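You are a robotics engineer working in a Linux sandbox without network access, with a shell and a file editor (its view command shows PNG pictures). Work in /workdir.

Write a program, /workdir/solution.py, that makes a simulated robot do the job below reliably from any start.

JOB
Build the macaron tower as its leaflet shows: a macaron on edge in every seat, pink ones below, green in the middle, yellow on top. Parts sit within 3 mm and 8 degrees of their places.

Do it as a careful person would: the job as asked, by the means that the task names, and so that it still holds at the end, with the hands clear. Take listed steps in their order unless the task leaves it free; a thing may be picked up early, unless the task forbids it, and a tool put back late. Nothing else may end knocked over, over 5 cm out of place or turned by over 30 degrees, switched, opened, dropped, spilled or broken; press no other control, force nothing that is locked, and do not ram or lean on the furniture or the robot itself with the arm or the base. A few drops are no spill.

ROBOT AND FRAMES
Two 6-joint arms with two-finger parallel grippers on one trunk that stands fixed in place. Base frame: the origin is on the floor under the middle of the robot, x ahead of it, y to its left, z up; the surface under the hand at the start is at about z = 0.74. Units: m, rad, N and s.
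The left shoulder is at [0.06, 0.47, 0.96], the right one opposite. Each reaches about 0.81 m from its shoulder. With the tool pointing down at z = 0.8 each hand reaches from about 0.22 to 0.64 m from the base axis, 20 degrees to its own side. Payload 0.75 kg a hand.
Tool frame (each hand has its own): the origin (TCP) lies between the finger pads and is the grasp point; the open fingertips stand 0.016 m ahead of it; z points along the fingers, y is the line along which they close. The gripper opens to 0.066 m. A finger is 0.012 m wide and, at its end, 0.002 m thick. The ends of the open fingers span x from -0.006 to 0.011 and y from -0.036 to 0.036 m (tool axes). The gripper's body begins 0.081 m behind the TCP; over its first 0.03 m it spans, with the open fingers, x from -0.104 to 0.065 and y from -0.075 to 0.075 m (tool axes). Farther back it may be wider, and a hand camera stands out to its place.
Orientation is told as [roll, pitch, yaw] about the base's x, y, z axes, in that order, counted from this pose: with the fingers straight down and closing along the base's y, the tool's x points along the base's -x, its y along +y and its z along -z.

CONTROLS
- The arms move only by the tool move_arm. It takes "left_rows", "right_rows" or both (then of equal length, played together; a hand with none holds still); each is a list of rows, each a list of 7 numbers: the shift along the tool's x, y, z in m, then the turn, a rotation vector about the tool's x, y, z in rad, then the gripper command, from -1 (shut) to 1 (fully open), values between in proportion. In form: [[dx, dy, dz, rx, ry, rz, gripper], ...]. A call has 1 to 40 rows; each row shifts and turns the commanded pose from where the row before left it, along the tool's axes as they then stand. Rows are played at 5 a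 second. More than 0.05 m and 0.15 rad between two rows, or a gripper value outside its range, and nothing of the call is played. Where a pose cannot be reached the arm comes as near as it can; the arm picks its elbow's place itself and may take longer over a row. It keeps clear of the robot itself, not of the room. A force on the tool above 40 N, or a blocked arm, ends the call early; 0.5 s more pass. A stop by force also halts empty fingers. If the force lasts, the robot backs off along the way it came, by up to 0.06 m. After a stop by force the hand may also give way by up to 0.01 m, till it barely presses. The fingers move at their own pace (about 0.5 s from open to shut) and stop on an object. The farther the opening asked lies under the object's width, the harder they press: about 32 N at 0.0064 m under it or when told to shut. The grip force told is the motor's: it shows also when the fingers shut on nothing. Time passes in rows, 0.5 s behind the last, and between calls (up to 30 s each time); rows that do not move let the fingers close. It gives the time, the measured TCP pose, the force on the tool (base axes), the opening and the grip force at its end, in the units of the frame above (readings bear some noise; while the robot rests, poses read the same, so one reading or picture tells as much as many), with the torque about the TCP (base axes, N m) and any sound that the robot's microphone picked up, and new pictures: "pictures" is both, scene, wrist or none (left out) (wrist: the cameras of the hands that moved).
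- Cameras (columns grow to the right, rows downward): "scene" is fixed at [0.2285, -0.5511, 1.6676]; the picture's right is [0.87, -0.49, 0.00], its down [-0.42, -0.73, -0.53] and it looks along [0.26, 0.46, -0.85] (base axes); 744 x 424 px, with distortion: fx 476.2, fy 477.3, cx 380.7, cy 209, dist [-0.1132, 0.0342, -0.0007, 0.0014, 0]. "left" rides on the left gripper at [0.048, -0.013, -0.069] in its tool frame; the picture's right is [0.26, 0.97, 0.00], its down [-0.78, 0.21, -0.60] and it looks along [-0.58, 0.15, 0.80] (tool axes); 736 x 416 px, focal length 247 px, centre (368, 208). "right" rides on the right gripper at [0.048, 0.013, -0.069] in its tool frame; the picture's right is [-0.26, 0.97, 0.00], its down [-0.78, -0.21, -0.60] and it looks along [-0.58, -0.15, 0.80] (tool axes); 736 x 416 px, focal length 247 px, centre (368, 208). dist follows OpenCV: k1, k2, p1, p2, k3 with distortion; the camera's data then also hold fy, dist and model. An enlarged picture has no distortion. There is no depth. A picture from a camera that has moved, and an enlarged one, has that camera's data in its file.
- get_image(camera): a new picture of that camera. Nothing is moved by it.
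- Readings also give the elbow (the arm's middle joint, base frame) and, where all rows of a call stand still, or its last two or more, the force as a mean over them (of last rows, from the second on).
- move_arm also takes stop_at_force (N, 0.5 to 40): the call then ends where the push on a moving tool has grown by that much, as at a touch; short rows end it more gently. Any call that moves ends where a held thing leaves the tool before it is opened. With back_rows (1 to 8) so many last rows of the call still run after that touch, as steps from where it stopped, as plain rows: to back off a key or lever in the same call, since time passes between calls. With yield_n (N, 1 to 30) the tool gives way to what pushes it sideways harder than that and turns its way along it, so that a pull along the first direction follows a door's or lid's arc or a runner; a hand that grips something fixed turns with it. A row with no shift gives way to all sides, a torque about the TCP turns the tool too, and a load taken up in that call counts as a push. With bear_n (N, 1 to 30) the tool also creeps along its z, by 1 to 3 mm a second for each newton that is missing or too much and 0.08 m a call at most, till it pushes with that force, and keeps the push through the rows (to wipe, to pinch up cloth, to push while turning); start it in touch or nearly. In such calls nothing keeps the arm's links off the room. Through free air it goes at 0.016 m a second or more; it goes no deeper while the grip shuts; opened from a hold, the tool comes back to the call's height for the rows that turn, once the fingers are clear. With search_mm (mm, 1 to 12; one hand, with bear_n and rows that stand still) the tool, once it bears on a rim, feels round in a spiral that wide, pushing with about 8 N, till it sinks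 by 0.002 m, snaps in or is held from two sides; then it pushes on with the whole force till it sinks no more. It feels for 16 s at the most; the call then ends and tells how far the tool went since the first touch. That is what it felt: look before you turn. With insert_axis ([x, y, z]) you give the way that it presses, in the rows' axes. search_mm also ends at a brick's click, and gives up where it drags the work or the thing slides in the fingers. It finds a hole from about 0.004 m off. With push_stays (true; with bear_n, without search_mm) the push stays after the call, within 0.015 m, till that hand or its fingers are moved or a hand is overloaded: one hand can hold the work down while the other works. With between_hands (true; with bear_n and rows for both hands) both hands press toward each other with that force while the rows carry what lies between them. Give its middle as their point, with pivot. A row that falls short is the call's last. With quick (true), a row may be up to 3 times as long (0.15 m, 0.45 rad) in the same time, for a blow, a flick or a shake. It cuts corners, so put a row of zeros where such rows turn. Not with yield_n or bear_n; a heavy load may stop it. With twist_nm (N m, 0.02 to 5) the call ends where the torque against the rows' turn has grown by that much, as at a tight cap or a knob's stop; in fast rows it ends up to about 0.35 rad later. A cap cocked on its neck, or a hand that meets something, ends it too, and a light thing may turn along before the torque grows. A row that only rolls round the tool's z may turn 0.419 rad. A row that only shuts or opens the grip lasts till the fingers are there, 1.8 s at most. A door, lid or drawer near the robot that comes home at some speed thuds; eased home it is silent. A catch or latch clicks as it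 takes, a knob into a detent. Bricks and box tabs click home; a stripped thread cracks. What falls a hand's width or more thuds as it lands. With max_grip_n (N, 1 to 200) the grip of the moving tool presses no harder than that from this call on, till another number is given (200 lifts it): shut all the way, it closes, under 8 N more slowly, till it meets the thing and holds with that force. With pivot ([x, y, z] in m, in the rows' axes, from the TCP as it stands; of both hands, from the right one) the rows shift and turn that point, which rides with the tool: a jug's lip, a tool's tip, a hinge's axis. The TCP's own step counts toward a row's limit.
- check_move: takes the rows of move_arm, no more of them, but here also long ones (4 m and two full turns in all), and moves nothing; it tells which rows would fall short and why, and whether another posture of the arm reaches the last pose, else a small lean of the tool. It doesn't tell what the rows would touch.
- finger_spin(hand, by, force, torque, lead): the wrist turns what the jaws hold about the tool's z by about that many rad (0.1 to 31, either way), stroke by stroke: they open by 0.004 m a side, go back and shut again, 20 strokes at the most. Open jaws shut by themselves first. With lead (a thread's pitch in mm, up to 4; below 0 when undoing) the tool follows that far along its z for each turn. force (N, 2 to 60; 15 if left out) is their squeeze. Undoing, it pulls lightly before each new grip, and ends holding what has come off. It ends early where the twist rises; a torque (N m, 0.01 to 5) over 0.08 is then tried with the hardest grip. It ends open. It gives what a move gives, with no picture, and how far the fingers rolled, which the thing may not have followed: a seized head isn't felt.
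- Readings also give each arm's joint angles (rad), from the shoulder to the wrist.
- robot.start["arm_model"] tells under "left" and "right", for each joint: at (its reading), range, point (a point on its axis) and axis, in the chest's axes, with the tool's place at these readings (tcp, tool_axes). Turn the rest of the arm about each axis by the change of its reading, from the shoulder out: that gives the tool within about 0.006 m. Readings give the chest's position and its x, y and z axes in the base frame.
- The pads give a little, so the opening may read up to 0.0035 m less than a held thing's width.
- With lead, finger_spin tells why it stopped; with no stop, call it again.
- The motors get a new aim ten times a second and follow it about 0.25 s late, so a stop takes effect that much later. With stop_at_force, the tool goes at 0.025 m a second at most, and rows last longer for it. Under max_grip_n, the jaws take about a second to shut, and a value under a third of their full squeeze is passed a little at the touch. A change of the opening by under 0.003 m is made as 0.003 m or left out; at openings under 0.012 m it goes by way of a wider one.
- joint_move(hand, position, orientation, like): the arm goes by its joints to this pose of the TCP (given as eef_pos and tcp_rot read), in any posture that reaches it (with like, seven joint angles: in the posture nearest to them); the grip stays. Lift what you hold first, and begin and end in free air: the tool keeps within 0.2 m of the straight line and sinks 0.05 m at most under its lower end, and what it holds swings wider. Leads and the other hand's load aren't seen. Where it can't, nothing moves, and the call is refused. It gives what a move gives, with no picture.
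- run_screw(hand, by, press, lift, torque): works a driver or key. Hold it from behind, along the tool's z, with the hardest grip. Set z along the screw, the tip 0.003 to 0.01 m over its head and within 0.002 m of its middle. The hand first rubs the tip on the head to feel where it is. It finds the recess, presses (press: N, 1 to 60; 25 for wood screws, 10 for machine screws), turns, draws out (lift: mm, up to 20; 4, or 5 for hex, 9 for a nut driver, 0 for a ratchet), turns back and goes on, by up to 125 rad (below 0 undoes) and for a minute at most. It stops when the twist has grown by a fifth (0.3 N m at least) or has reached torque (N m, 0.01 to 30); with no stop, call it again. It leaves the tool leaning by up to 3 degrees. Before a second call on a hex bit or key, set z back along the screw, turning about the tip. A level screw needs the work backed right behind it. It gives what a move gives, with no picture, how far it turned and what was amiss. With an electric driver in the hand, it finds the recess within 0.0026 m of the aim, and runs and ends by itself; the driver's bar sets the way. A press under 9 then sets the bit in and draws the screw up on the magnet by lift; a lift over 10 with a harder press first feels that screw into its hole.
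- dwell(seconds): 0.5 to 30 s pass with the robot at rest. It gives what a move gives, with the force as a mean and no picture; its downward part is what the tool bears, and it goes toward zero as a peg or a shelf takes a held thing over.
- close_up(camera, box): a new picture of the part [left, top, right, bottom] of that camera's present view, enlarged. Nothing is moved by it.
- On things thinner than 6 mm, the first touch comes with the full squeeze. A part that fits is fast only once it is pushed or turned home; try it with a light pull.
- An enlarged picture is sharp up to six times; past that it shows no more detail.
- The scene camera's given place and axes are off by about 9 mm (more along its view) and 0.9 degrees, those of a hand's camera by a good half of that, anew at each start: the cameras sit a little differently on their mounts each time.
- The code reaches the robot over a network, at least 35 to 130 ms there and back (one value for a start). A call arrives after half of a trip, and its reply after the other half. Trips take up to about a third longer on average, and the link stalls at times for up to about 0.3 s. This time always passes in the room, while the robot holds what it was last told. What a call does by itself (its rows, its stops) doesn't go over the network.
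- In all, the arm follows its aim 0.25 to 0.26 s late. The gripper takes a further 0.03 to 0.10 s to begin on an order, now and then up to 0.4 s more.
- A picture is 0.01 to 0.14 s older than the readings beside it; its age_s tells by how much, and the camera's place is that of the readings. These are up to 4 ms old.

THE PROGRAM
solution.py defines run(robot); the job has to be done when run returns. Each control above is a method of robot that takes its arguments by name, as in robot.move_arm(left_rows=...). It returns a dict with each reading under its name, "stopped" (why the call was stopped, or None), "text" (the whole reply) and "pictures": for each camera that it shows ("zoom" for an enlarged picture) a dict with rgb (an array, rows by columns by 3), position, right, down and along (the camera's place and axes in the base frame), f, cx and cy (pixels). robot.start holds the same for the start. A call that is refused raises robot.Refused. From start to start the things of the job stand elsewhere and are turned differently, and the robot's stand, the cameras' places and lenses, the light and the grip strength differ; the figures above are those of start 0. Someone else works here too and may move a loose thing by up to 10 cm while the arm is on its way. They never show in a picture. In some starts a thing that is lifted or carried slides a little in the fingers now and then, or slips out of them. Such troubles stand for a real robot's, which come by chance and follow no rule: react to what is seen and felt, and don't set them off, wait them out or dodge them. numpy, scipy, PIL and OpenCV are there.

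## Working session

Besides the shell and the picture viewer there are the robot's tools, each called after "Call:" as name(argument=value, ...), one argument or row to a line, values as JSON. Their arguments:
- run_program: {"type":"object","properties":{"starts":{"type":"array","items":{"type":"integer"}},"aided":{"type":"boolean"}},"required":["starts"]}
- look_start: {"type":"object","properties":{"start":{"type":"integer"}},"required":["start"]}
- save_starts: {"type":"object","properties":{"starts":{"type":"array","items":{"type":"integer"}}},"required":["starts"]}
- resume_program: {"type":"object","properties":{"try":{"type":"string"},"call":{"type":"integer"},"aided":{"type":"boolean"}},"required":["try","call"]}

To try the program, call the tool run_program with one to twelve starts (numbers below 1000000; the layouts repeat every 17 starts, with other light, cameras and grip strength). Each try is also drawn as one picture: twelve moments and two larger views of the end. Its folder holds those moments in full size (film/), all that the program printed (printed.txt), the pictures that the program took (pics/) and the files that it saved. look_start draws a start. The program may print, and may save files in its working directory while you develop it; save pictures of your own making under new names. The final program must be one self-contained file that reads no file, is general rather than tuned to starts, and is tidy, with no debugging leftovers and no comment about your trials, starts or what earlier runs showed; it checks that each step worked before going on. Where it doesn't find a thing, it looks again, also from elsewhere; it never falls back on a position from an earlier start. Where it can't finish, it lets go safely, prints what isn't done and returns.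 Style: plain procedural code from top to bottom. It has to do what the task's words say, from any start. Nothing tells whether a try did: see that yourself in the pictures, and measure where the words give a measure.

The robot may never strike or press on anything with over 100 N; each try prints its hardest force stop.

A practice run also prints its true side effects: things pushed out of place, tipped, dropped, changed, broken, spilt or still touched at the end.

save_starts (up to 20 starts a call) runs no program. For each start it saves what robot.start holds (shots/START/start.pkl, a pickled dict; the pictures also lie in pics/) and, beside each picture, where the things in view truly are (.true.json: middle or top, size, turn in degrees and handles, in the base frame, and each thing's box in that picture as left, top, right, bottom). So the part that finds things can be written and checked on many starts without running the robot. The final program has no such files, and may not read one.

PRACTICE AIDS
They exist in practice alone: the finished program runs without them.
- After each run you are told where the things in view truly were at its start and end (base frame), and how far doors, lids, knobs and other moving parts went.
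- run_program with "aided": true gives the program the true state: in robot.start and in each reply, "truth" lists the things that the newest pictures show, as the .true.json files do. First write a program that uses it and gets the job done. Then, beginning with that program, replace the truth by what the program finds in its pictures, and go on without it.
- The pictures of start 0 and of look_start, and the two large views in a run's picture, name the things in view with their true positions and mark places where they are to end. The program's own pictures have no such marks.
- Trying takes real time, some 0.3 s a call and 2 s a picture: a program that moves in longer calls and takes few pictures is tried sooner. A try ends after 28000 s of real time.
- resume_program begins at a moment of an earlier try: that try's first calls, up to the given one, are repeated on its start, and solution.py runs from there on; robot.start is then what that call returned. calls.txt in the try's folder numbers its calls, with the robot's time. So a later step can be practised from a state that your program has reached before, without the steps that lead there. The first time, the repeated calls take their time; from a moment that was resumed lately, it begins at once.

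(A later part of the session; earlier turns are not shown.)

```bash
cd /workdir && cat src/10_math.py src/20_solids.py
```

```text
import functools
import heapq

import cv2
import numpy as np
from scipy.spatial import ConvexHull
from scipy.spatial.transform import Rotation

MM = 0.001
DEG = np.pi / 180
UP = np.array([0, 0, 1.0])


# ---------------------------------------------------------------- poses (4 x 4 matrices)

def pose(shift=(0, 0, 0), turn=(0, 0, 0)):
    T = np.eye(4)
    T[:3, :3] = Rotation.from_rotvec(np.array(turn, float)).as_matrix()
    T[:3, 3] = shift
    return T


def rot_x(angle):
    return pose(turn=(angle, 0, 0))


def rot_y(angle):
    return pose(turn=(0, angle, 0))


def rot_z(angle):
    return pose(turn=(0, 0, angle))


def inv(T):
    return np.linalg.inv(T)


def apply(T, points):
    return np.asarray(points) @ T[:3, :3].T + T[:3, 3]


def turn_of(T):
    return Rotation.from_matrix(T[:3, :3]).as_rotvec()


def yaw_of(T):
    return np.arctan2(T[1, 0] - T[0, 1], T[0, 0] + T[1, 1])


def norm(v):
    return np.linalg.norm(v, axis=-1)


def wrap(angle, period=2 * np.pi):
    return (angle + period / 2) % period - period / 2


def raised(T, height):
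    return pose((0, 0, height)) @ T


def azimuth_of(v):
    return np.arctan2(v[1], v[0])

# ---------------------------------------------------------------- shapes made of convex solids

def lathe(profile, sides):
    """Corners of a solid of revolution about z, from (radius, height) pairs in mm."""
    a = np.arange(sides) * 2 * np.pi / sides
    return np.vstack([np.c_[r * np.cos(a), r * np.sin(a), np.full(sides, z)] for r, z in profile]) * MM


def box(x, y, z):
    return np.array([(a, b, c) for a in x for b in y for c in z]) * MM


def shape(solids, spacing=2.5 * MM, crease=35 * DEG, contrast=5):
    """The planes of convex solids, and points along their edges.

    Each edge point has its place, its direction, the normals on both sides, whether it is a crease, its weight,
    and the contrast from which an edge in a picture counts for it."""
    hulls, parts = [], []
    for corners in solids:
        hull = ConvexHull(corners)
        middle = corners.mean(0)
        hulls.append((np.unique(hull.equations.round(6), axis=0), middle, norm(corners - middle).max()))
        face, side = np.nonzero(hull.neighbors > np.arange(len(hull.neighbors))[:, None])
        n1, n2 = hull.equations[face, :3], hull.equations[hull.neighbors[face, side], :3]
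        a, b = corners[hull.simplices[face, (side + 1) % 3]], corners[hull.simplices[face, (side + 2) % 3]]
        count = np.where((n1 * n2).sum(1) < 0.99999, np.maximum(1, np.round(norm(b - a) / spacing)), 0).astype(int)
        k = np.repeat(np.arange(len(count)), count)
        along = np.concatenate([(np.arange(n) + 0.5) / n for n in count if n])[:, None]
        parts.append(np.c_[a[k] + along * (b - a)[k], ((b - a) / norm(b - a)[:, None])[k], n1[k], n2[k],
                           (n1 * n2).sum(1)[k] < np.cos(crease), np.minimum(1, norm(b - a)[k] / count[k] / spacing),
                           np.full(len(k), contrast)])
    return {'hulls': hulls, 'edges': np.vstack(parts)}


def blank(form):
    """A shape that hides what is behind it, but whose own edges are not looked for."""
    return {'hulls': form['hulls'], 'edges': form['edges'][:0]}


def joined(pieces):
    """One shape from (shape, pose) pairs."""
    hulls, edges = [], []
    for form, T in pieces:
        hulls += [(planes @ inv(T), apply(T, middle), radius) for planes, middle, radius in form['hulls']]
        e = form['edges']
        edges.append(np.hstack([apply(T, e[:, :3]), *(e[:, k:k + 3] @ T[:3, :3].T for k in (3, 6, 9)), e[:, 12:]]))
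    return {'hulls': hulls, 'edges': np.vstack(edges)}


def gaps(points, pieces, enough=0.03):
    """The distances from the points to the (shape, pose) pairs, counted up to enough; below 0 inside them."""
    least = np.full(len(points), enough)
    for form, T in pieces:
        p = apply(inv(T), points)
        for planes, middle, radius in form['hulls']:
            k = np.nonzero(norm(p - middle) < radius + enough)[0]
            least[k] = np.minimum(least[k], (p[k] @ planes[:, :3].T + planes[:, 3]).max(1))
    return least


def hidden(points, eye, pieces):
    """Which points are hidden from the eye by the (shape, pose) pairs."""
    result = np.zeros(len(points), bool)
    for form, T in pieces:
        p, e = apply(inv(T), points), apply(inv(T), eye)
        ray = e - p
        for planes, middle, radius in form['hulls']:
            t = np.clip(((middle - p) * ray).sum(1) / (ray * ray).sum(1), 0, 1)
            k = np.nonzero((norm(p + t[:, None] * ray - middle) < radius) & ~result)[0]
            if len(k):
                slope = ray[k] @ planes[:, :3].T + 1e-12
                t = -(p[k] @ planes[:, :3].T + planes[:, 3] + 0.12 * MM) / slope
                result[k] = np.where(slope < 0, t, 0).max(1).clip(0) < np.where(slope > 0, t, 1).min(1).clip(None, 1)
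    return result


def project(view, points):
    """Pixels and depths of points that are given in the frame of the view's camera pose."""
    p = apply(inv(view['pose']), points)
    depth = p[..., 2]
    return p[..., :2] / np.maximum(depth, 0.005)[..., None] * view['f'] + view['centre'], depth


def in_picture(view, pixels, margin=2):
    height, width = view['rgb'].shape[:2]
    return ((pixels > margin) & (pixels < [width - 1 - margin, height - 1 - margin])).all(-1)


def outline(view, form, T, others=(), margin=2):
    """The edge points of a shape that the view shows."""
    e = form['edges']
    eye = view['pose'][:3, 3]
    ray = apply(inv(T), eye) - e[:, :3]
    front1, front2 = (ray * e[:, 6:9]).sum(1) > 0, (ray * e[:, 9:12]).sum(1) > 0
    e = e[(front1 ^ front2) | (front1 & (e[:, 12] > 0))]
    pixels, depth = project(view, apply(T, e[:, :3]))
    e = e[in_picture(view, pixels, margin) & (depth > 0.02)]
    return e[~hidden(apply(T, e[:, :3]), eye, [(form, T), *others])]


def view_of(picture):
    """A picture without distortion, with its camera's pose."""
    T = np.eye(4)
    T[:3, :3] = Rotation.from_matrix(np.c_[picture['right'], picture['down'], picture['along']]).as_matrix()
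    T[:3, 3] = picture['position']
    rgb, f = np.ascontiguousarray(picture['rgb']), picture['f']
    centre = np.array([picture['cx'], picture['cy']]) - 0.5
    if picture.get('dist') is not None:
        given = np.array([[f, 0, centre[0]], [0, picture.get('fy', f), centre[1]], [0, 0, 1]])
        plain = np.array([[f, 0, centre[0]], [0, f, centre[1]], [0, 0, 1]])
        rgb = cv2.undistort(rgb, given, np.array(picture['dist'], float), None, plain)
    return {'rgb': rgb, 'pose': T, 'f': f, 'centre': centre}


def normals_of(view, points, directions):
    """Pixels of edge points, and the edges' normals in the picture."""
    pixels = project(view, points)[0]
    d = project(view, points + 0.2 * MM * directions)[0] - pixels
    return pixels, d[..., ::-1] * [-1, 1] / (norm(d)[..., None] + 1e-9)


def edges_across(view, pixels, normals, reach, contrast):
    """Offsets and strengths (0 to 1) of the picture's edges along each normal."""
    if 'smooth' not in view:
        view['smooth'] = cv2.GaussianBlur(view['rgb'].astype(np.float32), (0, 0), 0.7)
    steps = np.arange(-reach - 2, reach + 2.1, 0.5)
    profile = 0
    for aside in (-1.5, 0, 1.5):
        at = (pixels + aside * normals[:, ::-1] * [-1, 1])[:, None] + steps[:, None] * normals[:, None]
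        profile = profile + cv2.remap(view['smooth'], at.astype(np.float32), None, cv2.INTER_LINEAR,
                                      borderMode=cv2.BORDER_REPLICATE) / 3
    slope = norm(profile[:, 3:] - profile[:, :-3]) / 1.5
    before, here, after = slope[:, :-2], slope[:, 1:-1], slope[:, 2:]
    peak = (here > before) & (here >= after)
    offsets = steps[1:-4] + 0.75 + 0.25 * np.where(peak, (before - after) / (before - 2 * here + after - 1e-6), 0)
    return offsets, peak * here ** 2 / (here ** 2 + contrast[:, None] ** 2)


def match_table(offsets, strengths, grid, width):
    """For each edge point and each offset of the grid: the likeliest edge near it, and how well that bears it out."""
    strongest = np.argsort(-strengths, axis=1)[:, :8]
    offsets, strengths = (np.take_along_axis(values, strongest, 1) for values in (offsets, strengths))
    best = (strengths[:, None] * np.exp(-0.5 * ((offsets[:, None] - grid[:, None]) / width) ** 2)).argmax(2)
    return np.take_along_axis(offsets, best, 1), np.take_along_axis(strengths, best, 1)


def stepped(T, step):
    """The pose T moved by a shift and a turn about its own axes."""
    return T @ pose(step[:3], step[3:])


def fit(view, form, T, spread, others=(), scatters=(4, 2, 0), blur=1):
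    """Pulls a shape's edges onto the picture's edges; spread tells how far each of its six freedoms may go.

    Each round starts from many poses, scattered by so many pixels, and keeps the best.
    Gives the pose and the share of the outline that was found."""
    start, stiffness, dice = T, np.diag(1 / np.array(spread, float) ** 2), np.random.default_rng(0)
    for scatter in scatters:
        edges = outline(view, form, T, others)
        if len(edges) < 10:
            return T, 0
        points, weights, numbers = edges[:, :3], edges[:, 13], np.arange(len(edges))
        pixels, normals = normals_of(view, apply(T, points), edges[:, 3:6] @ T[:3, :3].T)
        J = np.array([((project(view, apply(stepped(T, step), points))[0] - pixels) * normals).sum(1)
                      for step in np.eye(6) * 1e-5]).T / 1e-5
        reach = int(2.5 * scatter + 3 * blur)
        found, grid = edges_across(view, pixels, normals, reach, edges[:, 14]), np.arange(-reach, reach + 0.1, 0.5)
        gone = np.r_[(inv(start) @ T)[:3, 3], turn_of(inv(start) @ T)]
        cloud = inv(stiffness + 6 * J.T @ (J * weights[:, None]) / weights.sum() / (scatter + 0.01) ** 2)
        steps = dice.normal(size=(1 + int(20 * scatter), 6)) @ np.linalg.cholesky(cloud).T
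        steps[0] = 0
        for width in np.array((2, 1.4, 1) if scatter else (1,)) * blur:
            offsets, strengths = match_table(*found, grid, width)
            for _ in range(4):
                moved = steps @ J.T
                k = (2 * (moved + reach)).round().astype(int).clip(0, len(grid) - 1)
                liking = weights * strengths[numbers, k] * np.exp(-0.5 * ((offsets[numbers, k] - moved) / width) ** 2)
                A = stiffness + (liking @ (J[:, :, None] * J[:, None]).reshape(-1, 36)).reshape(-1, 6, 6) / width ** 2
                b = (liking * offsets[numbers, k]) @ J / width ** 2 - stiffness @ gone
                steps = np.linalg.solve(A, b[..., None])[..., 0]
        best = (liking.sum(1) - 0.5 * ((gone + steps) ** 2 @ stiffness.diagonal())).argmax()
        T, score = stepped(T, steps[best]), liking[best].sum() / (weights.sum() + 3)
    return T, score
```

```bash
cd /workdir && cat src/25_search.py src/30_parts.py src/40_arm.py
```

```text
def cube(reach, step):
    """Shifts on a grid, as far as reach along each axis."""
    line = np.arange(-round(reach / step), round(reach / step) + 1) * step
    return np.array(np.meshgrid(line, line, line)).reshape(3, -1).T


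def best_of(fits):
    return max(fits, key=lambda result: result[1])


def edge_maps(view, blur):
    """For six directions, how near each pixel is to an edge across that direction."""
    grey = cv2.GaussianBlur(view['rgb'].astype(np.float32), (0, 0), 0.9)
    gx, gy = cv2.Sobel(grey, -1, 1, 0) / 8, cv2.Sobel(grey, -1, 0, 1) / 8
    whole = (gx ** 2 + gy ** 2).sum(2)
    maps = []
    for angle in np.arange(6) * np.pi / 6:
        c, s = np.cos(angle), np.sin(angle)
        part = ((gx * c + gy * s) ** 2).sum(2).astype(np.float32)
        beside = [cv2.warpAffine(part, np.array([[1, 0, k * c], [0, 1, k * s]]), part.shape[::-1]) for k in (-1, 1)]
        edge = ((part >= np.maximum(*beside)) * (part / (whole + 1e-6)) ** 4 * part / (part + 16)).astype(np.float32)
        near = np.minimum(1, cv2.GaussianBlur(edge, (0, 0), blur) * blur * 2.5)
        maps.append(near - 0.7 * cv2.GaussianBlur(near, (0, 0), 3 * blur))
    return np.array(maps)


def edge_scores(view, maps, form, T, shifts, others=()):
    """How well the outline of a shape lies on the picture's edges when it is shifted from the pose T."""
    edges = outline(view, form, T, others, margin=-40)
    if len(edges) < 10:
        return np.zeros(len(shifts))
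    edges = edges[np.searchsorted(np.cumsum(edges[:, 13]), np.linspace(0, edges[:, 13].sum(), 302)[1:-1])]
    points = apply(T, edges[:, :3])
    normals = normals_of(view, points, edges[:, 3:6] @ T[:3, :3].T)[1]
    direction = np.round(np.arctan2(normals[:, 1], normals[:, 0]) / (np.pi / 6)).astype(int) % 6
    into_camera = inv(view['pose']).astype(np.float32)
    p = apply(into_camera, points.astype(np.float32)) + (shifts.astype(np.float32) @ into_camera[:3, :3].T)[:, None]
    scale = view['f'] / np.maximum(p[..., 2], 0.005)
    column, row = ((p[..., k] * scale + (view['centre'][k] + 0.5)).astype(int) for k in (0, 1))
    inside = (column > 1) & (column < maps.shape[2] - 2) & (row > 1) & (row < maps.shape[1] - 2)
    return (maps[direction, row * inside, column * inside] * inside).sum(1) / (0.5 * inside.sum(1) + 150)


def search(view, form, T, reach, yaws, others=(), heights=(0,), step=3 * MM, count=3):
    """The likeliest few poses of a shape that stands within reach of T, turned by one of the yaws."""
    maps = edge_maps(view, np.clip(0.5 * step * view['f'] / norm(T[:3, 3] - view['pose'][:3, 3]), 1, 6))
    tiles = int(np.ceil(reach / 0.07))
    middles = (2 * np.arange(tiles) + 1 - tiles) * reach / tiles
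    line = np.arange(-reach / tiles, reach / tiles + step / 2, step)
    shifts = np.array([(x, y, z) for x in line for y in line for z in heights])
    starts = [pose((x, y, 0)) @ T @ rot_z(yaw) for x in middles for y in middles for yaw in yaws]
    scores = np.array([edge_scores(view, maps, form, start, shifts, others) for start in starts])
    places = np.array([start[:3, 3] + shifts for start in starts])
    poses = []
    for _ in range(count):
        i, k = np.unravel_index(scores.argmax(), scores.shape)
        poses.append(pose(shifts[k]) @ starts[i])
        scores[norm((places - places[i, k])[..., :2]) < max(2.5 * step, reach / 10)] = -1
    return poses

# ---------------------------------------------------------------- the parts (sizes in mm)

TABLE = 0.74
LEAN = 10 * DEG
MACARON_RADIUS = 20.5 * MM


def pocket(back_height):
    """A seat: x runs along it, y through the macaron's faces, z up from its floor."""
    walls = [np.array([(x, side * y, z) for x in (-20.4, 20.4)
                       for y, z in ((12.35, -3), (15.1, -3), (15.1, height), (12.35, height - 2))]) * MM
             for side, height in ((-1, back_height), (1, 10.75))]
    ends = [np.array([(side * x, y, z) for y in (-12.35, 12.35)
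                      for x, z in ((9.7, 0), (9.7, -3), (20.4, -3), (20.4, 10.75))]) * MM for side in (-1, 1)]
    return walls + ends


def peg(height):
    """The three-cornered peg on a column; one of its long faces looks along x."""
    return np.vstack([apply(rot_z(k * 120 * DEG), np.array([(6 - cut, side * (5.77 - 0.577 * cut), height + z)]) * MM)
                      for cut, z in ((0, 0), (0, 9.5), (1.8, 12)) for k in range(3) for side in (-1, 1)])


def tier(name, count, first, ring, floor, radius, column, solids):
    floors = [rot_z((first + 360 * k / count - 90) * DEG) @ pose((0, ring * MM, floor * MM)) @ rot_x(LEAN)
              for k in range(count)]
    solids = solids + [lathe([(16.1, floor - 3.3), (14, column)], 32)]
    solids += [apply(T, solid) for T in floors for solid in pocket(17.75)]
    return {'name': name, 'shape': shape(solids), 'radius': radius * MM, 'column': column * MM,
            'period': 360 / count * DEG, 'height': (column + 12) * MM,
            'seats': [T @ pose((0, 0, MACARON_RADIUS)) for T in floors]}


BASE = tier('base', 9, 30, 82, 18.4, 107, 68,
            [lathe([(107, 0), (107, 7.7), (103, 12)], 72), lathe([(98.3, 12), (98.3, 15)], 72), peg(68)])
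MIDDLE = tier('middle tier', 6, 0, 58, 6.3, 78, 56, [lathe([(78, 0), (78, 3)], 72), peg(56)])
TOP = tier('top tier', 3, 30, 36, 6.3, 57, 56,
           [lathe([(57.1, 0), (57.1, 3)], 72), lathe([(8, 56), (6, 60)], 24),
            lathe([(6, 60), (10.6, 67.7), (5.3, 77.7)], 24)])
TOP['height'] = 78 * MM
PEG = shape([peg(0)], 1 * MM, contrast=3)


MACARON_SOLID = apply(rot_x(90 * DEG), lathe([(r, side * z) for side in (-1, 1) for r, z in (
    (7, 11.5), (13, 11.15), (17.2, 9.9), (20.1, 7.6), (20.7, 5.7))], 32))
MACARON = shape([MACARON_SOLID], crease=90 * DEG, contrast=15)
SHELL = ((7, 11.5), (13, 11.2), (17.2, 9.9), (20.3, 7.7), (20.9, 3.2))
LONE_MACARON = shape([apply(rot_x(90 * DEG), lathe(profile, 32))
                      for profile in (SHELL, [(r, -z) for r, z in SHELL], ((17, -3.2), (17, 3.2)))], 1.5 * MM, 60 * DEG, 6)
SLOTS = [pose((x * 45.8 * MM, y * 51.9 * MM, 27.5 * MM)) for x in (-1, 0, 1) for y in (-1, 0, 1)]
SLOT_WALLS = blank(shape([box((-67.5, 67.5), (y + side * 12.5, y + side * 14.3), (4, 17))
                          for y in (-51.9, 0, 51.9) for side in (-1, 1)]))
RACK = {'name': 'rack', 'radius': 104 * MM, 'period': np.pi, 'height': 48 * MM, 'seats': SLOTS,
        'shape': joined([(shape([box((-69.6, 69.6), (-77.2, 77.2), (0, 4.3))], contrast=10), np.eye(4)),
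                         (SLOT_WALLS, np.eye(4))])}
STRAY = {'name': 'stray macaron', 'radius': MACARON_RADIUS, 'height': MACARON_RADIUS, 'seats': [np.eye(4)],
         'shape': {'hulls': [], 'edges': MACARON['edges'][:0]}}


def finger_solids(opening):
    """Both fingers in the tool frame."""
    def inner(z):
        return 0.111 * (16 - z)

    wedge = [(x, y, z) for x, outer, z in ((9.2, 1.6, 16), (-0.9, 1.6, 16), (19.7, 27.1, -39.2), (-28.8, 24.7, -58))
             for y in (inner(z), outer)]
    knuckle = [(x, y, z) for x, z in ((19.7, -39.2), (26.9, -45.3), (27.9, -49.3), (27.7, -53), (25.7, -55.8),
                                      (21.8, -58.5), (-10, -58.5)) for y in (inner(z), 26.7)]
    root = [(x, y, z) for x in (-30, 19) for y in (8, 27) for z in (-58, -81)]
    return [(np.array(solid) * MM + [0, opening / 2, 0]) * [1, side, 1]
            for side in (1, -1) for solid in (wedge, knuckle, root)]


def finger_shape(opening):
    """The fingers, with those of their edges that the hand's own camera shows well."""
    form = shape(finger_solids(opening), 1.5 * MM)
    x, _, z = form['edges'][:, :3].T
    form['edges'] = form['edges'][(z > -0.036) | ((z > -0.057) & ((x > 0.0205) | (x < -0.021)))]
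    return form


@functools.lru_cache
def hand_shape(opening):
    """The fingers with the gripper's body and the camera."""
    body = [box((-104, 65), (-40, 40), (-200, -81)), box((-40, 40), (-75, 75), (-111, -81)),
            box((35, 62), (-28, 28), (-81, -62))]
    return shape(finger_solids(opening) + body, 4 * MM)


# ---------------------------------------------------------------- the arms

FINGERS_DOWN = rot_y(np.pi)
LOWER_LIMITS = np.array([-3.05, -1.81, 0.2, -3.05, -1.83, -3.05])
UPPER_LIMITS = np.array([3.05, 1.22, 3.1, 3.05, 2.19, 3.05])
FULL_OPENING = 0.066


def tool_pose(hand, q):
    """Forward kinematics; both arms are counted with the right arm's signs."""
    return (pose(hand['shoulder']) @ rot_z(q[0]) @ rot_y(q[1]) @ pose((0.06, 0, 0.3)) @ rot_y(q[2])
            @ pose((0, 0, 0.3)) @ rot_z(q[3]) @ rot_y(q[4]) @ rot_z(q[5]) @ pose((0, 0, 0.1997)))


def joints_for(hand, T, like=None):
    """Inverse kinematics with the elbow up and the wrist as near to like as can be.

    Beyond the arm's length the elbow angle comes out under its limit."""
    wrist = T[:3, 3] - 0.1997 * T[:3, 2] - hand['shoulder']
    upper, kink = np.hypot(0.06, 0.3), np.arctan2(0.06, 0.3)
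    bend = np.arccos(np.clip((wrist @ wrist - upper ** 2 - 0.09) / (0.6 * upper), -1, 1))
    waist = np.arctan2(wrist[1], wrist[0])
    lift = np.arctan2(norm(wrist[:2]), wrist[2]) - np.arctan2(0.3 * np.sin(bend), upper + 0.3 * np.cos(bend)) - kink
    M = (rot_z(waist) @ rot_y(lift + bend + kink))[:3, :3].T @ T[:3, :3]
    postures = [np.array([waist, lift, bend + kink, np.arctan2(s * M[1, 2], s * M[0, 2]),
                          s * np.arccos(np.clip(M[2, 2], -1, 1)), np.arctan2(s * M[2, 1], -s * M[2, 0])]) for s in (1, -1)]
    return min(postures, key=lambda q: abs(q[3] - (0 if like is None else like[3])))


def within_limits(q):
    return q.clip(LOWER_LIMITS + 0.02, UPPER_LIMITS - 0.02)


def note_readings(hand, reply):
    side = hand['side']
    T = np.eye(4)
    T[:3, :3] = Rotation.from_euler('xyz', reply[side + '_tcp_rot']).as_matrix()
    T[:3, 3] = reply[side + '_eef_pos']
    like = np.delete(reply[side + '_joint angles'], 2) * np.where([1, 0, 0, 1, 0, 1], -hand['sign'], 1)
    hand.update(read=T @ FINGERS_DOWN, opening=reply[side + '_opening'], reply=reply)
    hand['q'] = joints_for(hand, hand['read'], like)


def new_hand(robot, side):
    start = robot.start
    hand = {'robot': robot, 'side': side, 'sign': 1 if side == 'left' else -1, 'grip': 1.0, 'bias': np.eye(4),
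            'shoulder': np.array(start['chest position']) + start['arm_model'][side]['point'][1],
            'lag': np.array([[0, 14, 8, 0, 0, 0], [5, 13.5, 7.5, 2.5, 2, 5]]).T * 0.001,
            'doubt': np.array([np.diag([0.006, 0.003]) ** 2] * 6), 'anchored': False, 'held': None}
    note_readings(hand, start)
    lens = view_of(start['pictures'][side])
    hand.update(command=hand['read'], lens=lens, given=inv(hand['read']) @ lens['pose'])
    return hand


def play(hand, poses, **options):
    """Plays the commanded poses as rows; tells whether all were played."""
    for first in range(0, len(poses), 40):
        rows = []
        for T in poses[first:first + 40]:
            step = inv(hand['command']) @ T
            rows.append([*step[:3, 3].tolist(), *turn_of(step).tolist(), hand['grip']])
            hand['command'] = T
        reply = hand['robot'].move_arm(**{hand['side'] + '_rows': rows}, **options)
        note_readings(hand, reply)
        if reply['stopped'] or 'out of reach' in reply['text']:
            hand.update(command=hand['read'], anchored=False)
            if 'left the tool' in reply['text']:
                hand['held'] = None
            return False
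    return True


def anchor(hand):
    """Gives the arm its present pose outright, so that the rows count from a known command again."""
    robot, side = hand['robot'], hand['side']
    T = tool_pose(hand, within_limits(hand['q'] - hand['lag'][:, 0]))
    angles = Rotation.from_matrix((T @ FINGERS_DOWN)[:3, :3]).as_euler('xyz')
    try:
        reply = robot.joint_move(hand=side, position=T[:3, 3].tolist(), orientation=angles.tolist(),
                                 like=list(hand['reply'][side + '_joint angles']))
    except robot.Refused:
        trace('anchor refused')
        return
    note_readings(hand, reply)
    hand.update(command=hand['read'] if reply['stopped'] else T, anchored=not reply['stopped'])


def rows_between(hand, q_from, q_to, speed):
    """Commanded poses along a straight line in joint space, at a speed of the TCP in m/s."""
    line = [tool_pose(hand, q_from + (q_to - q_from) * t) for t in np.linspace(0, 1, 9)]
    steps = [inv(a) @ b for a, b in zip(line, line[1:])]
    count = int(8 * max(max(norm(s[:3, 3]) * 5 / speed, norm(turn_of(s)) / min(0.14, 2 * speed)) for s in steps)) + 1
    return [tool_pose(hand, q_from + (q_to - q_from) * k / count) for k in range(1, count + 1)]


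def follow(hand, path, speed, learn=True, **options):
    """Takes the joints' readings along a path.

    A joint rests off its command by its sag, and by its friction against the way it came. Both are taken up
    beforehand, and a Kalman filter learns them from where the joint ends (but not from a stretched elbow)."""
    q, command, poses = hand['q'], joints_for(hand, hand['command'], hand['q']), []
    travelled = norm(path[-1][:3] - q[:3]) + 0.3 * np.abs(path[-1] - q)
    for goal in map(within_limits, path):
        way = np.c_[np.ones(6), -np.clip((goal - q) / 0.002, -1, 1)]
        lag = (hand['lag'] * way).sum(1)
        poses += rows_between(hand, command, q - lag, 0.2) + rows_between(hand, q - lag, goal - lag, speed)
        q, command = goal, goal - lag
    played = play(hand, poses, **options)
    if played and learn:
        hand['doubt'][:, 0, 0] += (0.01 * travelled) ** 2 + 0.0005 ** 2
        hand['doubt'][:, 1, 1] += (0.001 * travelled) ** 2
        spread = np.einsum('jab,jb->ja', hand['doubt'], way)
        variance = (spread * way).sum(1) + 0.002 ** 2
        gain = spread / variance[:, None]
        surprise, folding = hand['q'] - q, np.array([0, -0.5, 1, 0, -0.5, 0])
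        surprise -= folding * surprise[2] * np.exp(-(q[2] / 0.7) ** 4)
        hand['lag'] += gain * surprise.clip(-3 * variance ** 0.5, 3 * variance ** 0.5)[:, None]
        hand['doubt'] -= gain[:, :, None] * spread[:, None, :]
    return played


def tool_now(hand):
    """Where the tool truly is, as far as the last look tells."""
    return hand['read'] @ hand['bias']


def joints_to(hand, T, like=None):
    return joints_for(hand, T @ inv(hand['bias']), hand['q'] if like is None else like)


def glide(hand, T, speed=0.04, **options):
    """A short move straight to a pose."""
    return follow(hand, [joints_to(hand, T)], speed, **options)


def line_up(hand, T, onward, tolerance=1 * MM):
    """Comes to a pose so that every joint's friction is already set for the move onward from there."""
    goal = joints_to(hand, T)
    before = goal - np.where(joints_to(hand, onward) > goal, 0.005, -0.005)
    for _ in range(3):
        if not (follow(hand, [before], 0.05) and follow(hand, [goal], 0.05)):
            return False
        if norm((tool_now(hand) - T)[:3, 3]) < tolerance:
            break
    trace('lined', inv(T) @ tool_now(hand))
    return True


def set_grip(hand, opening, force=200):
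    hand['grip'] = float(np.clip(2 * opening / FULL_OPENING - 1, -1, 1))
    return play(hand, [hand['command']] * 3, max_grip_n=force)


def holds(hand):
    """Whether the fingers are still shut on something of the right width; if not, the hand counts as empty."""
    if hand['held'] is not None and abs(hand['opening'] - hand['width']) > 3.5 * MM:
        hand['held'] = None
    return hand['held'] is not None


def back_off(hand, way, distances):
    start = tool_now(hand)
    return all(glide(hand, pose(way * distance) @ start, max(0.04, 2 * distance)) for distance in distances)


def strain(hand, T):
    """How near the joints come to their limits at a pose, or the wrist to being straight; over 1 is too near."""
    q = joints_to(hand, T, np.zeros(6))
    room = np.minimum(q - LOWER_LIMITS, UPPER_LIMITS - q) / [0.1, 0.1, 0.22, 1.3, 0.08, 0.2]
    return float(np.exp(1 - room.min()) + 0.7 * np.exp(-(q[4] / 0.3) ** 2))


def travel(hand, T, height, speed=0.2):
    """Goes up to a height, across, and down to a pose."""
    def high(P):
        return within_limits(joints_to(hand, raised(P, max(0, height - P[2, 3])), np.zeros(6)))

    hand['bias'] = np.eye(4)
    first, last = high(tool_now(hand)), high(T)
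    if not hand['anchored']:
        follow(hand, [first], 0.1, learn=False)
        anchor(hand)
    middle = high(tool_pose(hand, (first + last) / 2))
    if np.abs(middle - (first + last) / 2).max() > 0.5:
        middle = (first + last) / 2
    return follow(hand, [first, middle, last, joints_to(hand, T, np.zeros(6))], speed)


def rest(hand, height, inward=10 * DEG):
    """Folds the arm in front of its shoulder."""
    T = pose((*hand['shoulder'][:2], 1.0)) @ rot_z(-hand['sign'] * inward) @ pose((0.26, 0, 0)) @ FINGERS_DOWN
    return norm((tool_now(hand) - T)[:3, 3]) < 0.03 or travel(hand, T, height, 0.25)
```

```bash
cd /workdir && cat src/50_seeing.py src/55_colours.py
```

```text
# ---------------------------------------------------------------- the things, and seeing them

UPRIGHT_SPREAD = [0.01, 0.01, 0.004, 0.01, 0.01, 0.1]
FREE_SPREAD = [0.02] * 3 + [0.1] * 3
SEEN, WELL_SEEN = 0.42, 0.52


def new_thing(kind, T, colour=None):
    """A thing knows the colours in its seats, and the group of things with which it is stacked."""
    thing = {**kind, 'pose': T, 'filled': [colour] * len(kind['seats']), 'fallen': kind is STRAY}
    thing['group'] = [thing]
    return thing


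def is_stray(thing):
    return thing['name'] == STRAY['name']


def standing(world):
    """The things that stand upright on the table."""
    return [thing for thing in world['things'] if thing is thing['group'][0] and not thing['fallen']]


def pieces_of(things, skip=(None, None)):
    """The (shape, pose) pairs of things and their macarons, but for the one in the seat (thing, index) that is skipped.

    Macarons in a tier lie too loosely to be measured by."""
    pieces = []
    for thing in things:
        form = MACARON if thing['name'] == 'rack' else blank(MACARON)
        pieces += [(thing['shape'], thing['pose'])]
        pieces += [(form, thing['pose'] @ seat) for k, seat in enumerate(thing['seats'])
                   if thing['filled'][k] and not (thing is skip[0] and k == skip[1])]
    return pieces


def form_of(thing):
    """The shape of a thing's whole group, in the thing's frame."""
    return joined([(piece, inv(thing['pose']) @ T) for piece, T in pieces_of(thing['group'])])


def move_group(thing, T):
    change = T @ inv(thing['pose'])
    for member in thing['group']:
        member['pose'] = change @ member['pose']


def in_hand(hand):
    """The (shape, pose) pairs of the fingers and of what they hold."""
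    tool = tool_now(hand)
    return [(finger_shape(hand['opening']), tool)] + ([(hand['load'], tool @ hand['held'])] if hand['held'] is not None else [])


def calibrate(hand, picture):
    """Finds where the hand's camera truly sits, from the fingers in its picture."""
    view, fingers = {**view_of(picture), 'pose': hand['given']}, finger_shape(hand['opening'])
    shifts = cube(16 * MM, 1 * MM)
    T = pose(shifts[edge_scores(view, edge_maps(view, 3), fingers, np.eye(4), shifts).argmax()])
    T, score = fit(view, fingers, T, [0.005] * 3 + [0.006] * 3)
    hand['mount'] = inv(T) @ hand['given']
    trace('calibrate', hand['side'], T, score)
    return score > 0.55


def box_around(view, point, radius):
    """The part of a view that shows a ball, in the picture's proportions."""
    size = np.array(view['rgb'].shape[1::-1])
    middle, depth = project(view, point)
    half = size / 2 * np.clip(2 * radius * view['f'] / max(depth, 0.05) / size[1], 1 / 6, 1)
    middle = middle.clip(half, size - half)
    return np.r_[middle - half, middle + half].round().astype(int).tolist()


def snapshot(hand, point=None, radius=None):
    """A view from the hand's camera; with a point and a radius, enlarged to that ball."""
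    robot, side = hand['robot'], hand['side']
    if point is None:
        view = view_of(robot.get_image(camera=side)['pictures'][side])
    else:
        whole = {**hand['lens'], 'pose': tool_now(hand) @ hand['mount']}
        view = view_of(robot.close_up(camera=side, box=box_around(whole, point, radius))['pictures']['zoom'])
    hand['read'] = view['pose'] @ inv(hand['given'])
    hand['q'] = joints_for(hand, hand['read'], hand['q'])
    return {**view, 'pose': tool_now(hand) @ hand['mount']}


def locate(view, form, T, reach, yaws, others=(), heights=(-0.006, 0, 0.006), count=2):
    """The best fit of a shape near the pose T, and its score; a fit that shows far less of it than T counts less."""
    def shown(P):
        return outline(view, form, P, others)[:, 13].sum() + 1

    starts = search(view, form, T, reach, yaws, others, heights, 3 * MM if reach < 0.05 else 4 * MM, count)
    fits = [fit(view, form, start, FREE_SPREAD, others, (6, 4, 2, 0)) for start in starts]
    return best_of((P, score * min(1, 2.5 * shown(P) / shown(T))) for P, score in fits)


def upright(T, height):
    return pose((T[0, 3], T[1, 3], height)) @ rot_z(yaw_of(T))


def yaws_for(kind, limit=np.pi):
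    """Turns up to a limit, close enough for a search of that kind of thing."""
    limit = min(limit, kind['period'] / 2)
    return np.linspace(-limit, limit, 2 * int(np.ceil(limit * kind['radius'] / (15 * MM))) + 1)


def measure(hand, view, thing, others=(), reach=0.018, wider=True):
    """Measures a thing against the hand, and gives the view in the hand's corrected frame, or None.

    A thing that hasn't fallen stands upright at a known height, so any tilt or rise is the error of the hand's readings."""
    tool, known, form, others = tool_now(hand), thing['pose'], form_of(thing), [*in_hand(hand), *others]
    T, score = locate(view, form, known, 0.018, np.array([-5, 0, 5]) * DEG, others)
    for limit, doubt in ((12 * DEG, 0), (np.pi, 0.1)):
        if wider and (score < WELL_SEEN or (reach > 0.018 and not doubt)):
            P, found = locate(view, form, known, 0.13, yaws_for(thing, limit), others, (-0.008, 0.008), 4)
            T, score = (P, found) if found > score + doubt else (T, score)
    trace('look', thing['name'], inv(known) @ T, score, view=view, form=form, at=T, others=others)
    change = upright(T, 0) @ inv(T)
    change[:3, 3] = tool[:3, 3] - change[:3, :3] @ tool[:3, 3]
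    change = np.eye(4) if thing['fallen'] else raised(change, known[2, 3] - (change @ T)[2, 3])
    bias = hand['bias'] @ inv(tool) @ change @ tool
    if score < SEEN or norm(turn_of(bias)) > 12 * DEG or norm(bias[:3, 3]) > 0.025:
        return None
    move_group(thing, change @ T)
    hand['bias'] = bias
    return {**view, 'pose': change @ view['pose']}


def viewpoint(hand, point, height, swing, back):
    """A pose from which the hand's camera shows a point between the open fingers."""
    away = point - hand['shoulder']
    back = max(back, norm(away[:2]) - 0.53)
    return pose((*point[:2], height)) @ rot_z(azimuth_of(away) + swing) @ pose((-back, 0, 0)) @ FINGERS_DOWN


def safe_height(world):
    """A height at which the TCP takes a macaron over everything."""
    return max(thing['pose'][2, 3] + thing['height'] for thing in world['things']) + 0.07


def nearer_first(world, point):
    return sorted(world['hands'], key=lambda hand: norm(point - hand['shoulder']))


def make_room(world, hand):
    """Takes the other arm out of a hand's way."""
    for other in world['hands']:
        if other is not hand:
            rest(other, safe_height(world))


def hover(hand, world, point, rise=0, swing=0, back=0):
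    """Takes a hand to where its camera looks down at a point."""
    height = max(safe_height(world), 0.92) + rise
    make_room(world, hand)
    travel(hand, viewpoint(hand, point, height, swing, back), height)
    if hand['held'] is None and hand['grip'] < 1:
        set_grip(hand, FULL_OPENING)


VIEWPOINTS = ((0.03, 0, 0.03), (0, 0.3, 0.17), (0.04, -0.4, 0.15), (0.06, 0, 0.22))


def inspect(hand, world, thing, enough=lambda view: True):
    """Looks at a thing from some way off, and again from elsewhere till it is seen well enough."""
    for way in VIEWPOINTS:
        hover(hand, world, thing['pose'][:3, 3], *way)
        view = measure(hand, snapshot(hand), thing, reach=0.13)
        if view and enough(view):
            return True
    return False


def overviews(world, middle):
    """Views of the table, each with a function that enlarges it: the scene camera's, then the nearer hand's."""
    robot = world['robot']
    for inward in (65 * DEG, -10 * DEG):
        for hand in world['hands']:
            rest(hand, max(1.0, safe_height(world)), inward)
        view = view_of(robot.get_image(camera='scene')['pictures']['scene'])
        yield view, lambda point, radius: view_of(
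            robot.close_up(camera='scene', box=box_around(view, point, radius))['pictures']['zoom'])
    for aside in (-0.15, 0.15):
        point = middle + (0, aside, 0)
        hand = nearer_first(world, point)[0]
        hover(hand, world, point, 0.12, 0, 0.05)
        yield snapshot(hand), lambda point, radius: snapshot(hand, point, radius)


def spot(world, thing):
    """Searches a thing's whole part of the table for it."""
    form, (middle, reach) = form_of(thing), thing['region']
    for view, enlarge in overviews(world, middle):
        starts = search(view, form, pose(middle), reach, yaws_for(thing), step=5 * MM, count=6)
        fits = [fit(view, form, T, UPRIGHT_SPREAD, scatters=(2, 0)) for T in starts]
        for T, rough in sorted(fits, key=lambda result: -result[1])[:3]:
            zoom = enlarge(raised(T, 0.02)[:3, 3], 1.3 * thing['radius'])
            T, score = locate(zoom, form, T, 0.012, np.array([-6, 0, 6]) * DEG, heights=(0,))
            trace('scene', thing['name'], T, rough, score, view=zoom, form=form)
            if score > WELL_SEEN:
                move_group(thing, upright(T, TABLE))
                return True
    return False


def find(hand, world, thing, enough=lambda view: True):
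    """Inspects a thing where it was, and if it isn't there, wherever it is spotted."""
    return inspect(hand, world, thing, enough) or (
        hand['held'] is None and spot(world, thing['group'][0]) and inspect(hand, world, thing, enough))


def read_key(hand, thing):
    """Turns a tier's pose by whole seats till the model's peg lies on the true one; tells whether that is clear."""
    top = pose((0, 0, thing['column']))
    view = snapshot(hand, (thing['pose'] @ top)[:3, 3], 0.03)
    turns = [rot_z(angle) for angle in np.arange(0, 119 * DEG, thing['period'])]
    scores = [fit(view, PEG, thing['pose'] @ top @ turn, [0.001] * 3 + [0.005] * 3, blur=1.5)[1]
              for turn in turns]
    thing['pose'] = thing['pose'] @ turns[np.argmax(scores)]
    trace('key', thing['name'], np.array(scores), view=view, form=PEG, at=thing['pose'] @ top)
    return max(scores) > 1.2 * sorted(scores)[-2]


# ---------------------------------------------------------------- seeing macarons

SHELL_POINTS = MACARON_SOLID[abs(MACARON_SOLID[:, 1]) > 7 * MM]
AXES = [rot_z(azimuth) @ rot_x(rise * DEG) for rise, count, span in ((90, 1, 2), (62, 6, 2), (32, 10, 2), (0, 6, 1))
        for azimuth in np.arange(count) * span * np.pi / count]


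def shell_pixels(view, T, others, points=SHELL_POINTS):
    """Rows and columns at which the view shows the shells of a macaron at the pose T."""
    pixels = project(view, apply(T, 0.92 * points))[0]
    shown = in_picture(view, pixels) & ~hidden(apply(T, points), view['pose'][:3, 3], [(MACARON, T), *others])
    return tuple(pixels[shown].round().astype(int).T[::-1])


def cast_of(view):
    """How far each pixel is off the greys and browns: below 0 for pink, above 0 for green and yellow."""
    cast = np.log(cv2.GaussianBlur(view['rgb'].astype(np.float32), (0, 0), 0.8) + 10) @ np.float32([-0.58, 1, -0.42])
    return cast - np.median(cast)


def read_tints(hand, view, rack, tints):
    """Notes the cast and the coolness of the macarons in a full rack; tells whether all are known.

    Glare is left out, and the coolest pixels count, since the table throws a warm light on the others."""
    for k, seat in enumerate(rack['seats']):
        others = in_hand(hand) + pieces_of([rack], (rack, k))
        pixels = shell_pixels(view, rack['pose'] @ seat, others, SHELL_POINTS[SHELL_POINTS[:, 2] > 0])
        colours = view['rgb'][pixels]
        fair = colours.max(1) < 240
        if tints[k] is None and len(colours) > 40 and fair.sum() > 7:
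            tints[k] = np.median(cast_of(view)[pixels][fair]), np.percentile(np.log(colours[fair] + 10.0) @ [-1, 0.6, 0.4], 90)
    return None not in tints


def colour_map(view, colour):
    """How much each pixel has the cast of that colour, from 0 to 1."""
    return np.clip((-10 if colour == 'pink' else 10) * cast_of(view) - 0.4, 0, 1)


def colour_share(view, colour, T, others):
    """How much of a macaron at the pose T has that colour in the view, or None where it is hidden."""
    values = colour_map(view, colour)[shell_pixels(view, T, others)]
    return values.mean() if len(values) > 25 else None


def fit_macaron(view, colour, starts, shifts, others, slack=0.1, possible=lambda T: True):
    """The best fit of a macaron that lies shifted from one of the start poses, and its score."""
    blur = np.clip(1.5 * MM * view['f'] / norm((starts[0] - view['pose'])[:3, 3]), 1, 6)
    maps = edge_maps(view, blur) + edge_maps({'rgb': np.dstack([30 * colour_map(view, colour)] * 3)}, blur)
    scores = np.array([edge_scores(view, maps, LONE_MACARON, T, shifts, others) for T in starts])
    fits = [(starts[0], 0)]
    for k in np.argsort(-scores.max(1))[:12]:
        start = pose(shifts[scores[k].argmax()]) @ starts[k]
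        T, score = fit(view, LONE_MACARON, start, [0.005] * 3 + [slack, 1e-4, slack], others, (8, 4, 2, 0))
        if possible(T):
            fits.append((T, score * min(1, (colour_share(view, colour, T, others) or 0) / 0.7)))
    return best_of(fits)


def see_held(hand, view, around):
    """Measures how the macaron lies between the fingers."""
    tool = tool_now(hand)
    start, others = tool @ hand['held'], in_hand(hand)[:1] + around
    T, score = fit(view, LONE_MACARON, start, [0.004] * 3 + [0.1, 1e-4, 0.1], others, (10, 6, 3, 0))
    if score < 0.58:
        shifts = cube(18 * MM, 2 * MM)
        starts = [start @ rot_x(a) @ rot_z(b) for a in (0, -0.35, 0.35) for b in (0, -0.35, 0.35)]
        T, score = best_of([(T, score), fit_macaron(view, hand['colour'], starts, shifts[shifts[:, 1] == 0] @ tool[:3, :3].T, others)])
    trace('held', inv(start) @ T, (inv(tool) @ T)[:3, 3], score, view=view, form=LONE_MACARON, at=T, others=others)
    if score > 0.45:
        hand['held'] = inv(tool) @ T


def see_stray(hand, world, stray):
    """Measures a stray macaron against the hand, and gives the view; one that isn't seen counts as missing again."""
    nearest = min(standing(world), key=lambda thing: norm((thing['pose'] - stray['pose'])[:2, 3]) - thing['radius'])
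    before, view = nearest['pose'], snapshot(hand)
    if norm((before - stray['pose'])[:2, 3]) < nearest['radius'] + 0.06 and measure(hand, view, nearest, wider=False):
        stray['pose'] = nearest['pose'] @ inv(before) @ stray['pose']
    if not stray['filled'][0]:
        return view
    view, known = snapshot(hand, stray['pose'][:3, 3], 0.06), stray['pose']
    others = in_hand(hand) + pieces_of(nearest['group'])
    slack = 1e-4 if abs(known[2, 1]) > 0.9999 else 0.05
    T, score = best_of([fit_macaron(view, stray['filled'][0], [known], cube(reach, reach / 8), others, slack)
                        for reach in (8 * MM, 24 * MM)])
    trace('stray', inv(known) @ T, score, view=view, form=LONE_MACARON, at=T, others=others)
    if score < 0.35:
        stray['filled'][0] = None
        return None
    stray['pose'] = T
    return view


def sits_well(hand, view, thing, index, colour):
    """Whether a macaron of that colour is in its place in a seat; its distance from the camera is measured less well."""
    place, others = thing['pose'] @ thing['seats'][index], in_hand(hand) + pieces_of(thing['group'], (thing, index))
    T, score = fit(view, LONE_MACARON, place, [0.003] * 3 + [0.08, 1e-4, 0.08], others, (6, 3, 0))
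    shift, ray = (T - place)[:3, 3], (T - view['pose'])[:3, 3]
    shift -= 0.65 * ray * (shift @ ray) / (ray @ ray)
    share = colour_share(view, colour, T, others) or 0
    trace('seated', thing['name'], index, inv(place) @ T, round(norm(shift) / MM, 1), share, score, view=view, form=LONE_MACARON, at=T, others=others)
    return score > 0.5 and share > 0.5 and norm(shift) < 3 * MM and norm(turn_of(inv(place) @ T)) < 8 * DEG


def count_seats(hand, view, tier, shares):
    """Notes how well each seat of a tier shows its macaron's colour; tells whether all do."""
    for k, seat in enumerate(tier['seats']):
        share = colour_share(view, tier['filled'][k], tier['pose'] @ seat, in_hand(hand) + pieces_of(tier['group'], (tier, k)))
        shares[k] = max(shares[k], share or 0)
    trace('count', tier['name'], np.array(shares))
    return min(shares) > 0.6


def odd_patches(hand, world, colour, point):
    """Directions from the hand's camera to patches of a colour, near a point, for which no known macaron accounts."""
    view = snapshot(hand)
    patches = colour_map(view, colour)
    for thing in sorted(standing(world), key=lambda thing: -norm(thing['pose'][:3, 3] - point)):
        seen = norm((thing['pose'][:3, 3] - point)[:2]) < thing['radius'] + 0.2 and measure(hand, view, thing, wider=False)
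        view = seen or view
        for member in thing['group']:
            for seat, held in zip(member['seats'], member['filled']):
                pixels, depth = project(view, apply(member['pose'] @ seat, MACARON_SOLID * (1.1 if seen else 2)))
                if held and depth.min() > 0.02:
                    cv2.fillConvexPoly(patches, cv2.convexHull(pixels.round().astype(np.int32)), 0)
    trace('patches', view={**view, 'rgb': (view['rgb'] * (0.35 + 0.65 * patches[..., None])).astype(np.uint8)}, form=MACARON, at=np.eye(4))
    patches, eye, rays = cv2.GaussianBlur(patches, (0, 0), 4), view['pose'][:3, 3], []
    while patches.max() > 0.5 and len(rays) < 4:
        row, column = np.unravel_index(patches.argmax(), patches.shape)
        part = cv2.connectedComponents(np.uint8(patches > 0.8 * patches.max()))[1]
        rows, columns = np.nonzero(part == part[row, column])
        middle = np.array([columns.mean(), rows.mean()])
        patches[cv2.dilate(np.uint8(part == part[row, column]), np.ones((13, 13))) > 0] = 0
        ray = view['pose'][:3, :3] @ np.r_[(middle - view['centre']) / view['f'], 1]
        if ray[2] < 0 and norm((eye + ray * (TABLE - eye[2]) / ray[2] - point)[:2]) < 0.22:
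            rays.append(ray / -ray[2])
    return rays


def stray_along(hand, world, colour, ray):
    """The pose of a macaron that lies in a direction from the hand's camera, or None, and the view of it."""
    eye, pieces = (tool_now(hand) @ hand['mount'])[:3, 3], pieces_of(world['things'])
    places = np.array([eye + ray * (eye[2] - z) for z in np.arange(TABLE + 0.012, safe_height(world) - 0.03, 0.012)])
    room = np.minimum(gaps(places, pieces), places[:, 2] - TABLE)
    places = places[(room > 0) & (room < 0.028)]
    if not len(places):
        return None, None
    view = snapshot(hand, places[0], 0.08)
    others = in_hand(hand) + [(form, T) for form, T in pieces if norm(places - T[:3, 3]).min() < 0.16]

    def support(T):
        points = apply(T, np.vstack([MACARON_SOLID, 0.6 * MACARON_SOLID, np.zeros(3)]))
        return min(gaps(points, others).min(), points[:, 2].min() - TABLE)

    shifts = cube(18 * MM, 3 * MM)
    shifts = shifts[abs(shifts @ ray / norm(ray)) < 4 * MM]
    T, score = fit_macaron(view, colour, [pose(place) @ axis for place in places for axis in AXES], shifts, others, 0.25,
                           lambda T: -7 * MM < support(T) < 15 * MM)
    flat, flat_score = fit_macaron(view, colour, [pose(T[:3, 3]) @ AXES[0]], cube(8 * MM, 2 * MM), others, 1e-4,
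                                   lambda T: -4 * MM < support(T) < 15 * MM)
    if abs(T[2, 1]) > 0.8 and flat_score > 0.85 * score:
        T = flat
    trace('STRAY?', T[:3, 3], T[:3, 1], support(T), score, flat_score, view=view, form=LONE_MACARON, at=T, others=others)
    if score < 0.45:
        return None, None
    sunk = TABLE - apply(T, MACARON_SOLID)[:, 2].min()
    return (pose(-ray * sunk) @ T if sunk > -7 * MM else T), view


def find_macaron(world, tier, colour):
    """Searches the table for a macaron that is missing, outward from where it was last."""
    points = [np.array([x, y, TABLE]) for x in (0.27, 0.45, 0.63) for y in np.arange(-0.5, 0.51, 0.2)]
    last = np.r_[world['last place'][:2], TABLE]
    for point in [last] + sorted(points, key=lambda point: norm(point - last)):
        hand = nearer_first(world, point)[0]
        hover(hand, world, point, 0.04, 0, 0.02)
        for ray in odd_patches(hand, world, colour, point):
            T, view = stray_along(hand, world, colour, ray)
            if T is None:
                continue
            for thing in (tier, *world['racks']):
                for k, seat in enumerate(thing['seats']):
                    near = not thing['filled'][k] and norm((thing['pose'] @ seat - T)[:3, 3]) < 12 * MM
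                    if near and sits_well(hand, view, thing, k, colour):
                        thing['filled'][k] = colour
                        return True
            world['things'].append(new_thing(STRAY, T, colour))
            return True
    return False
```

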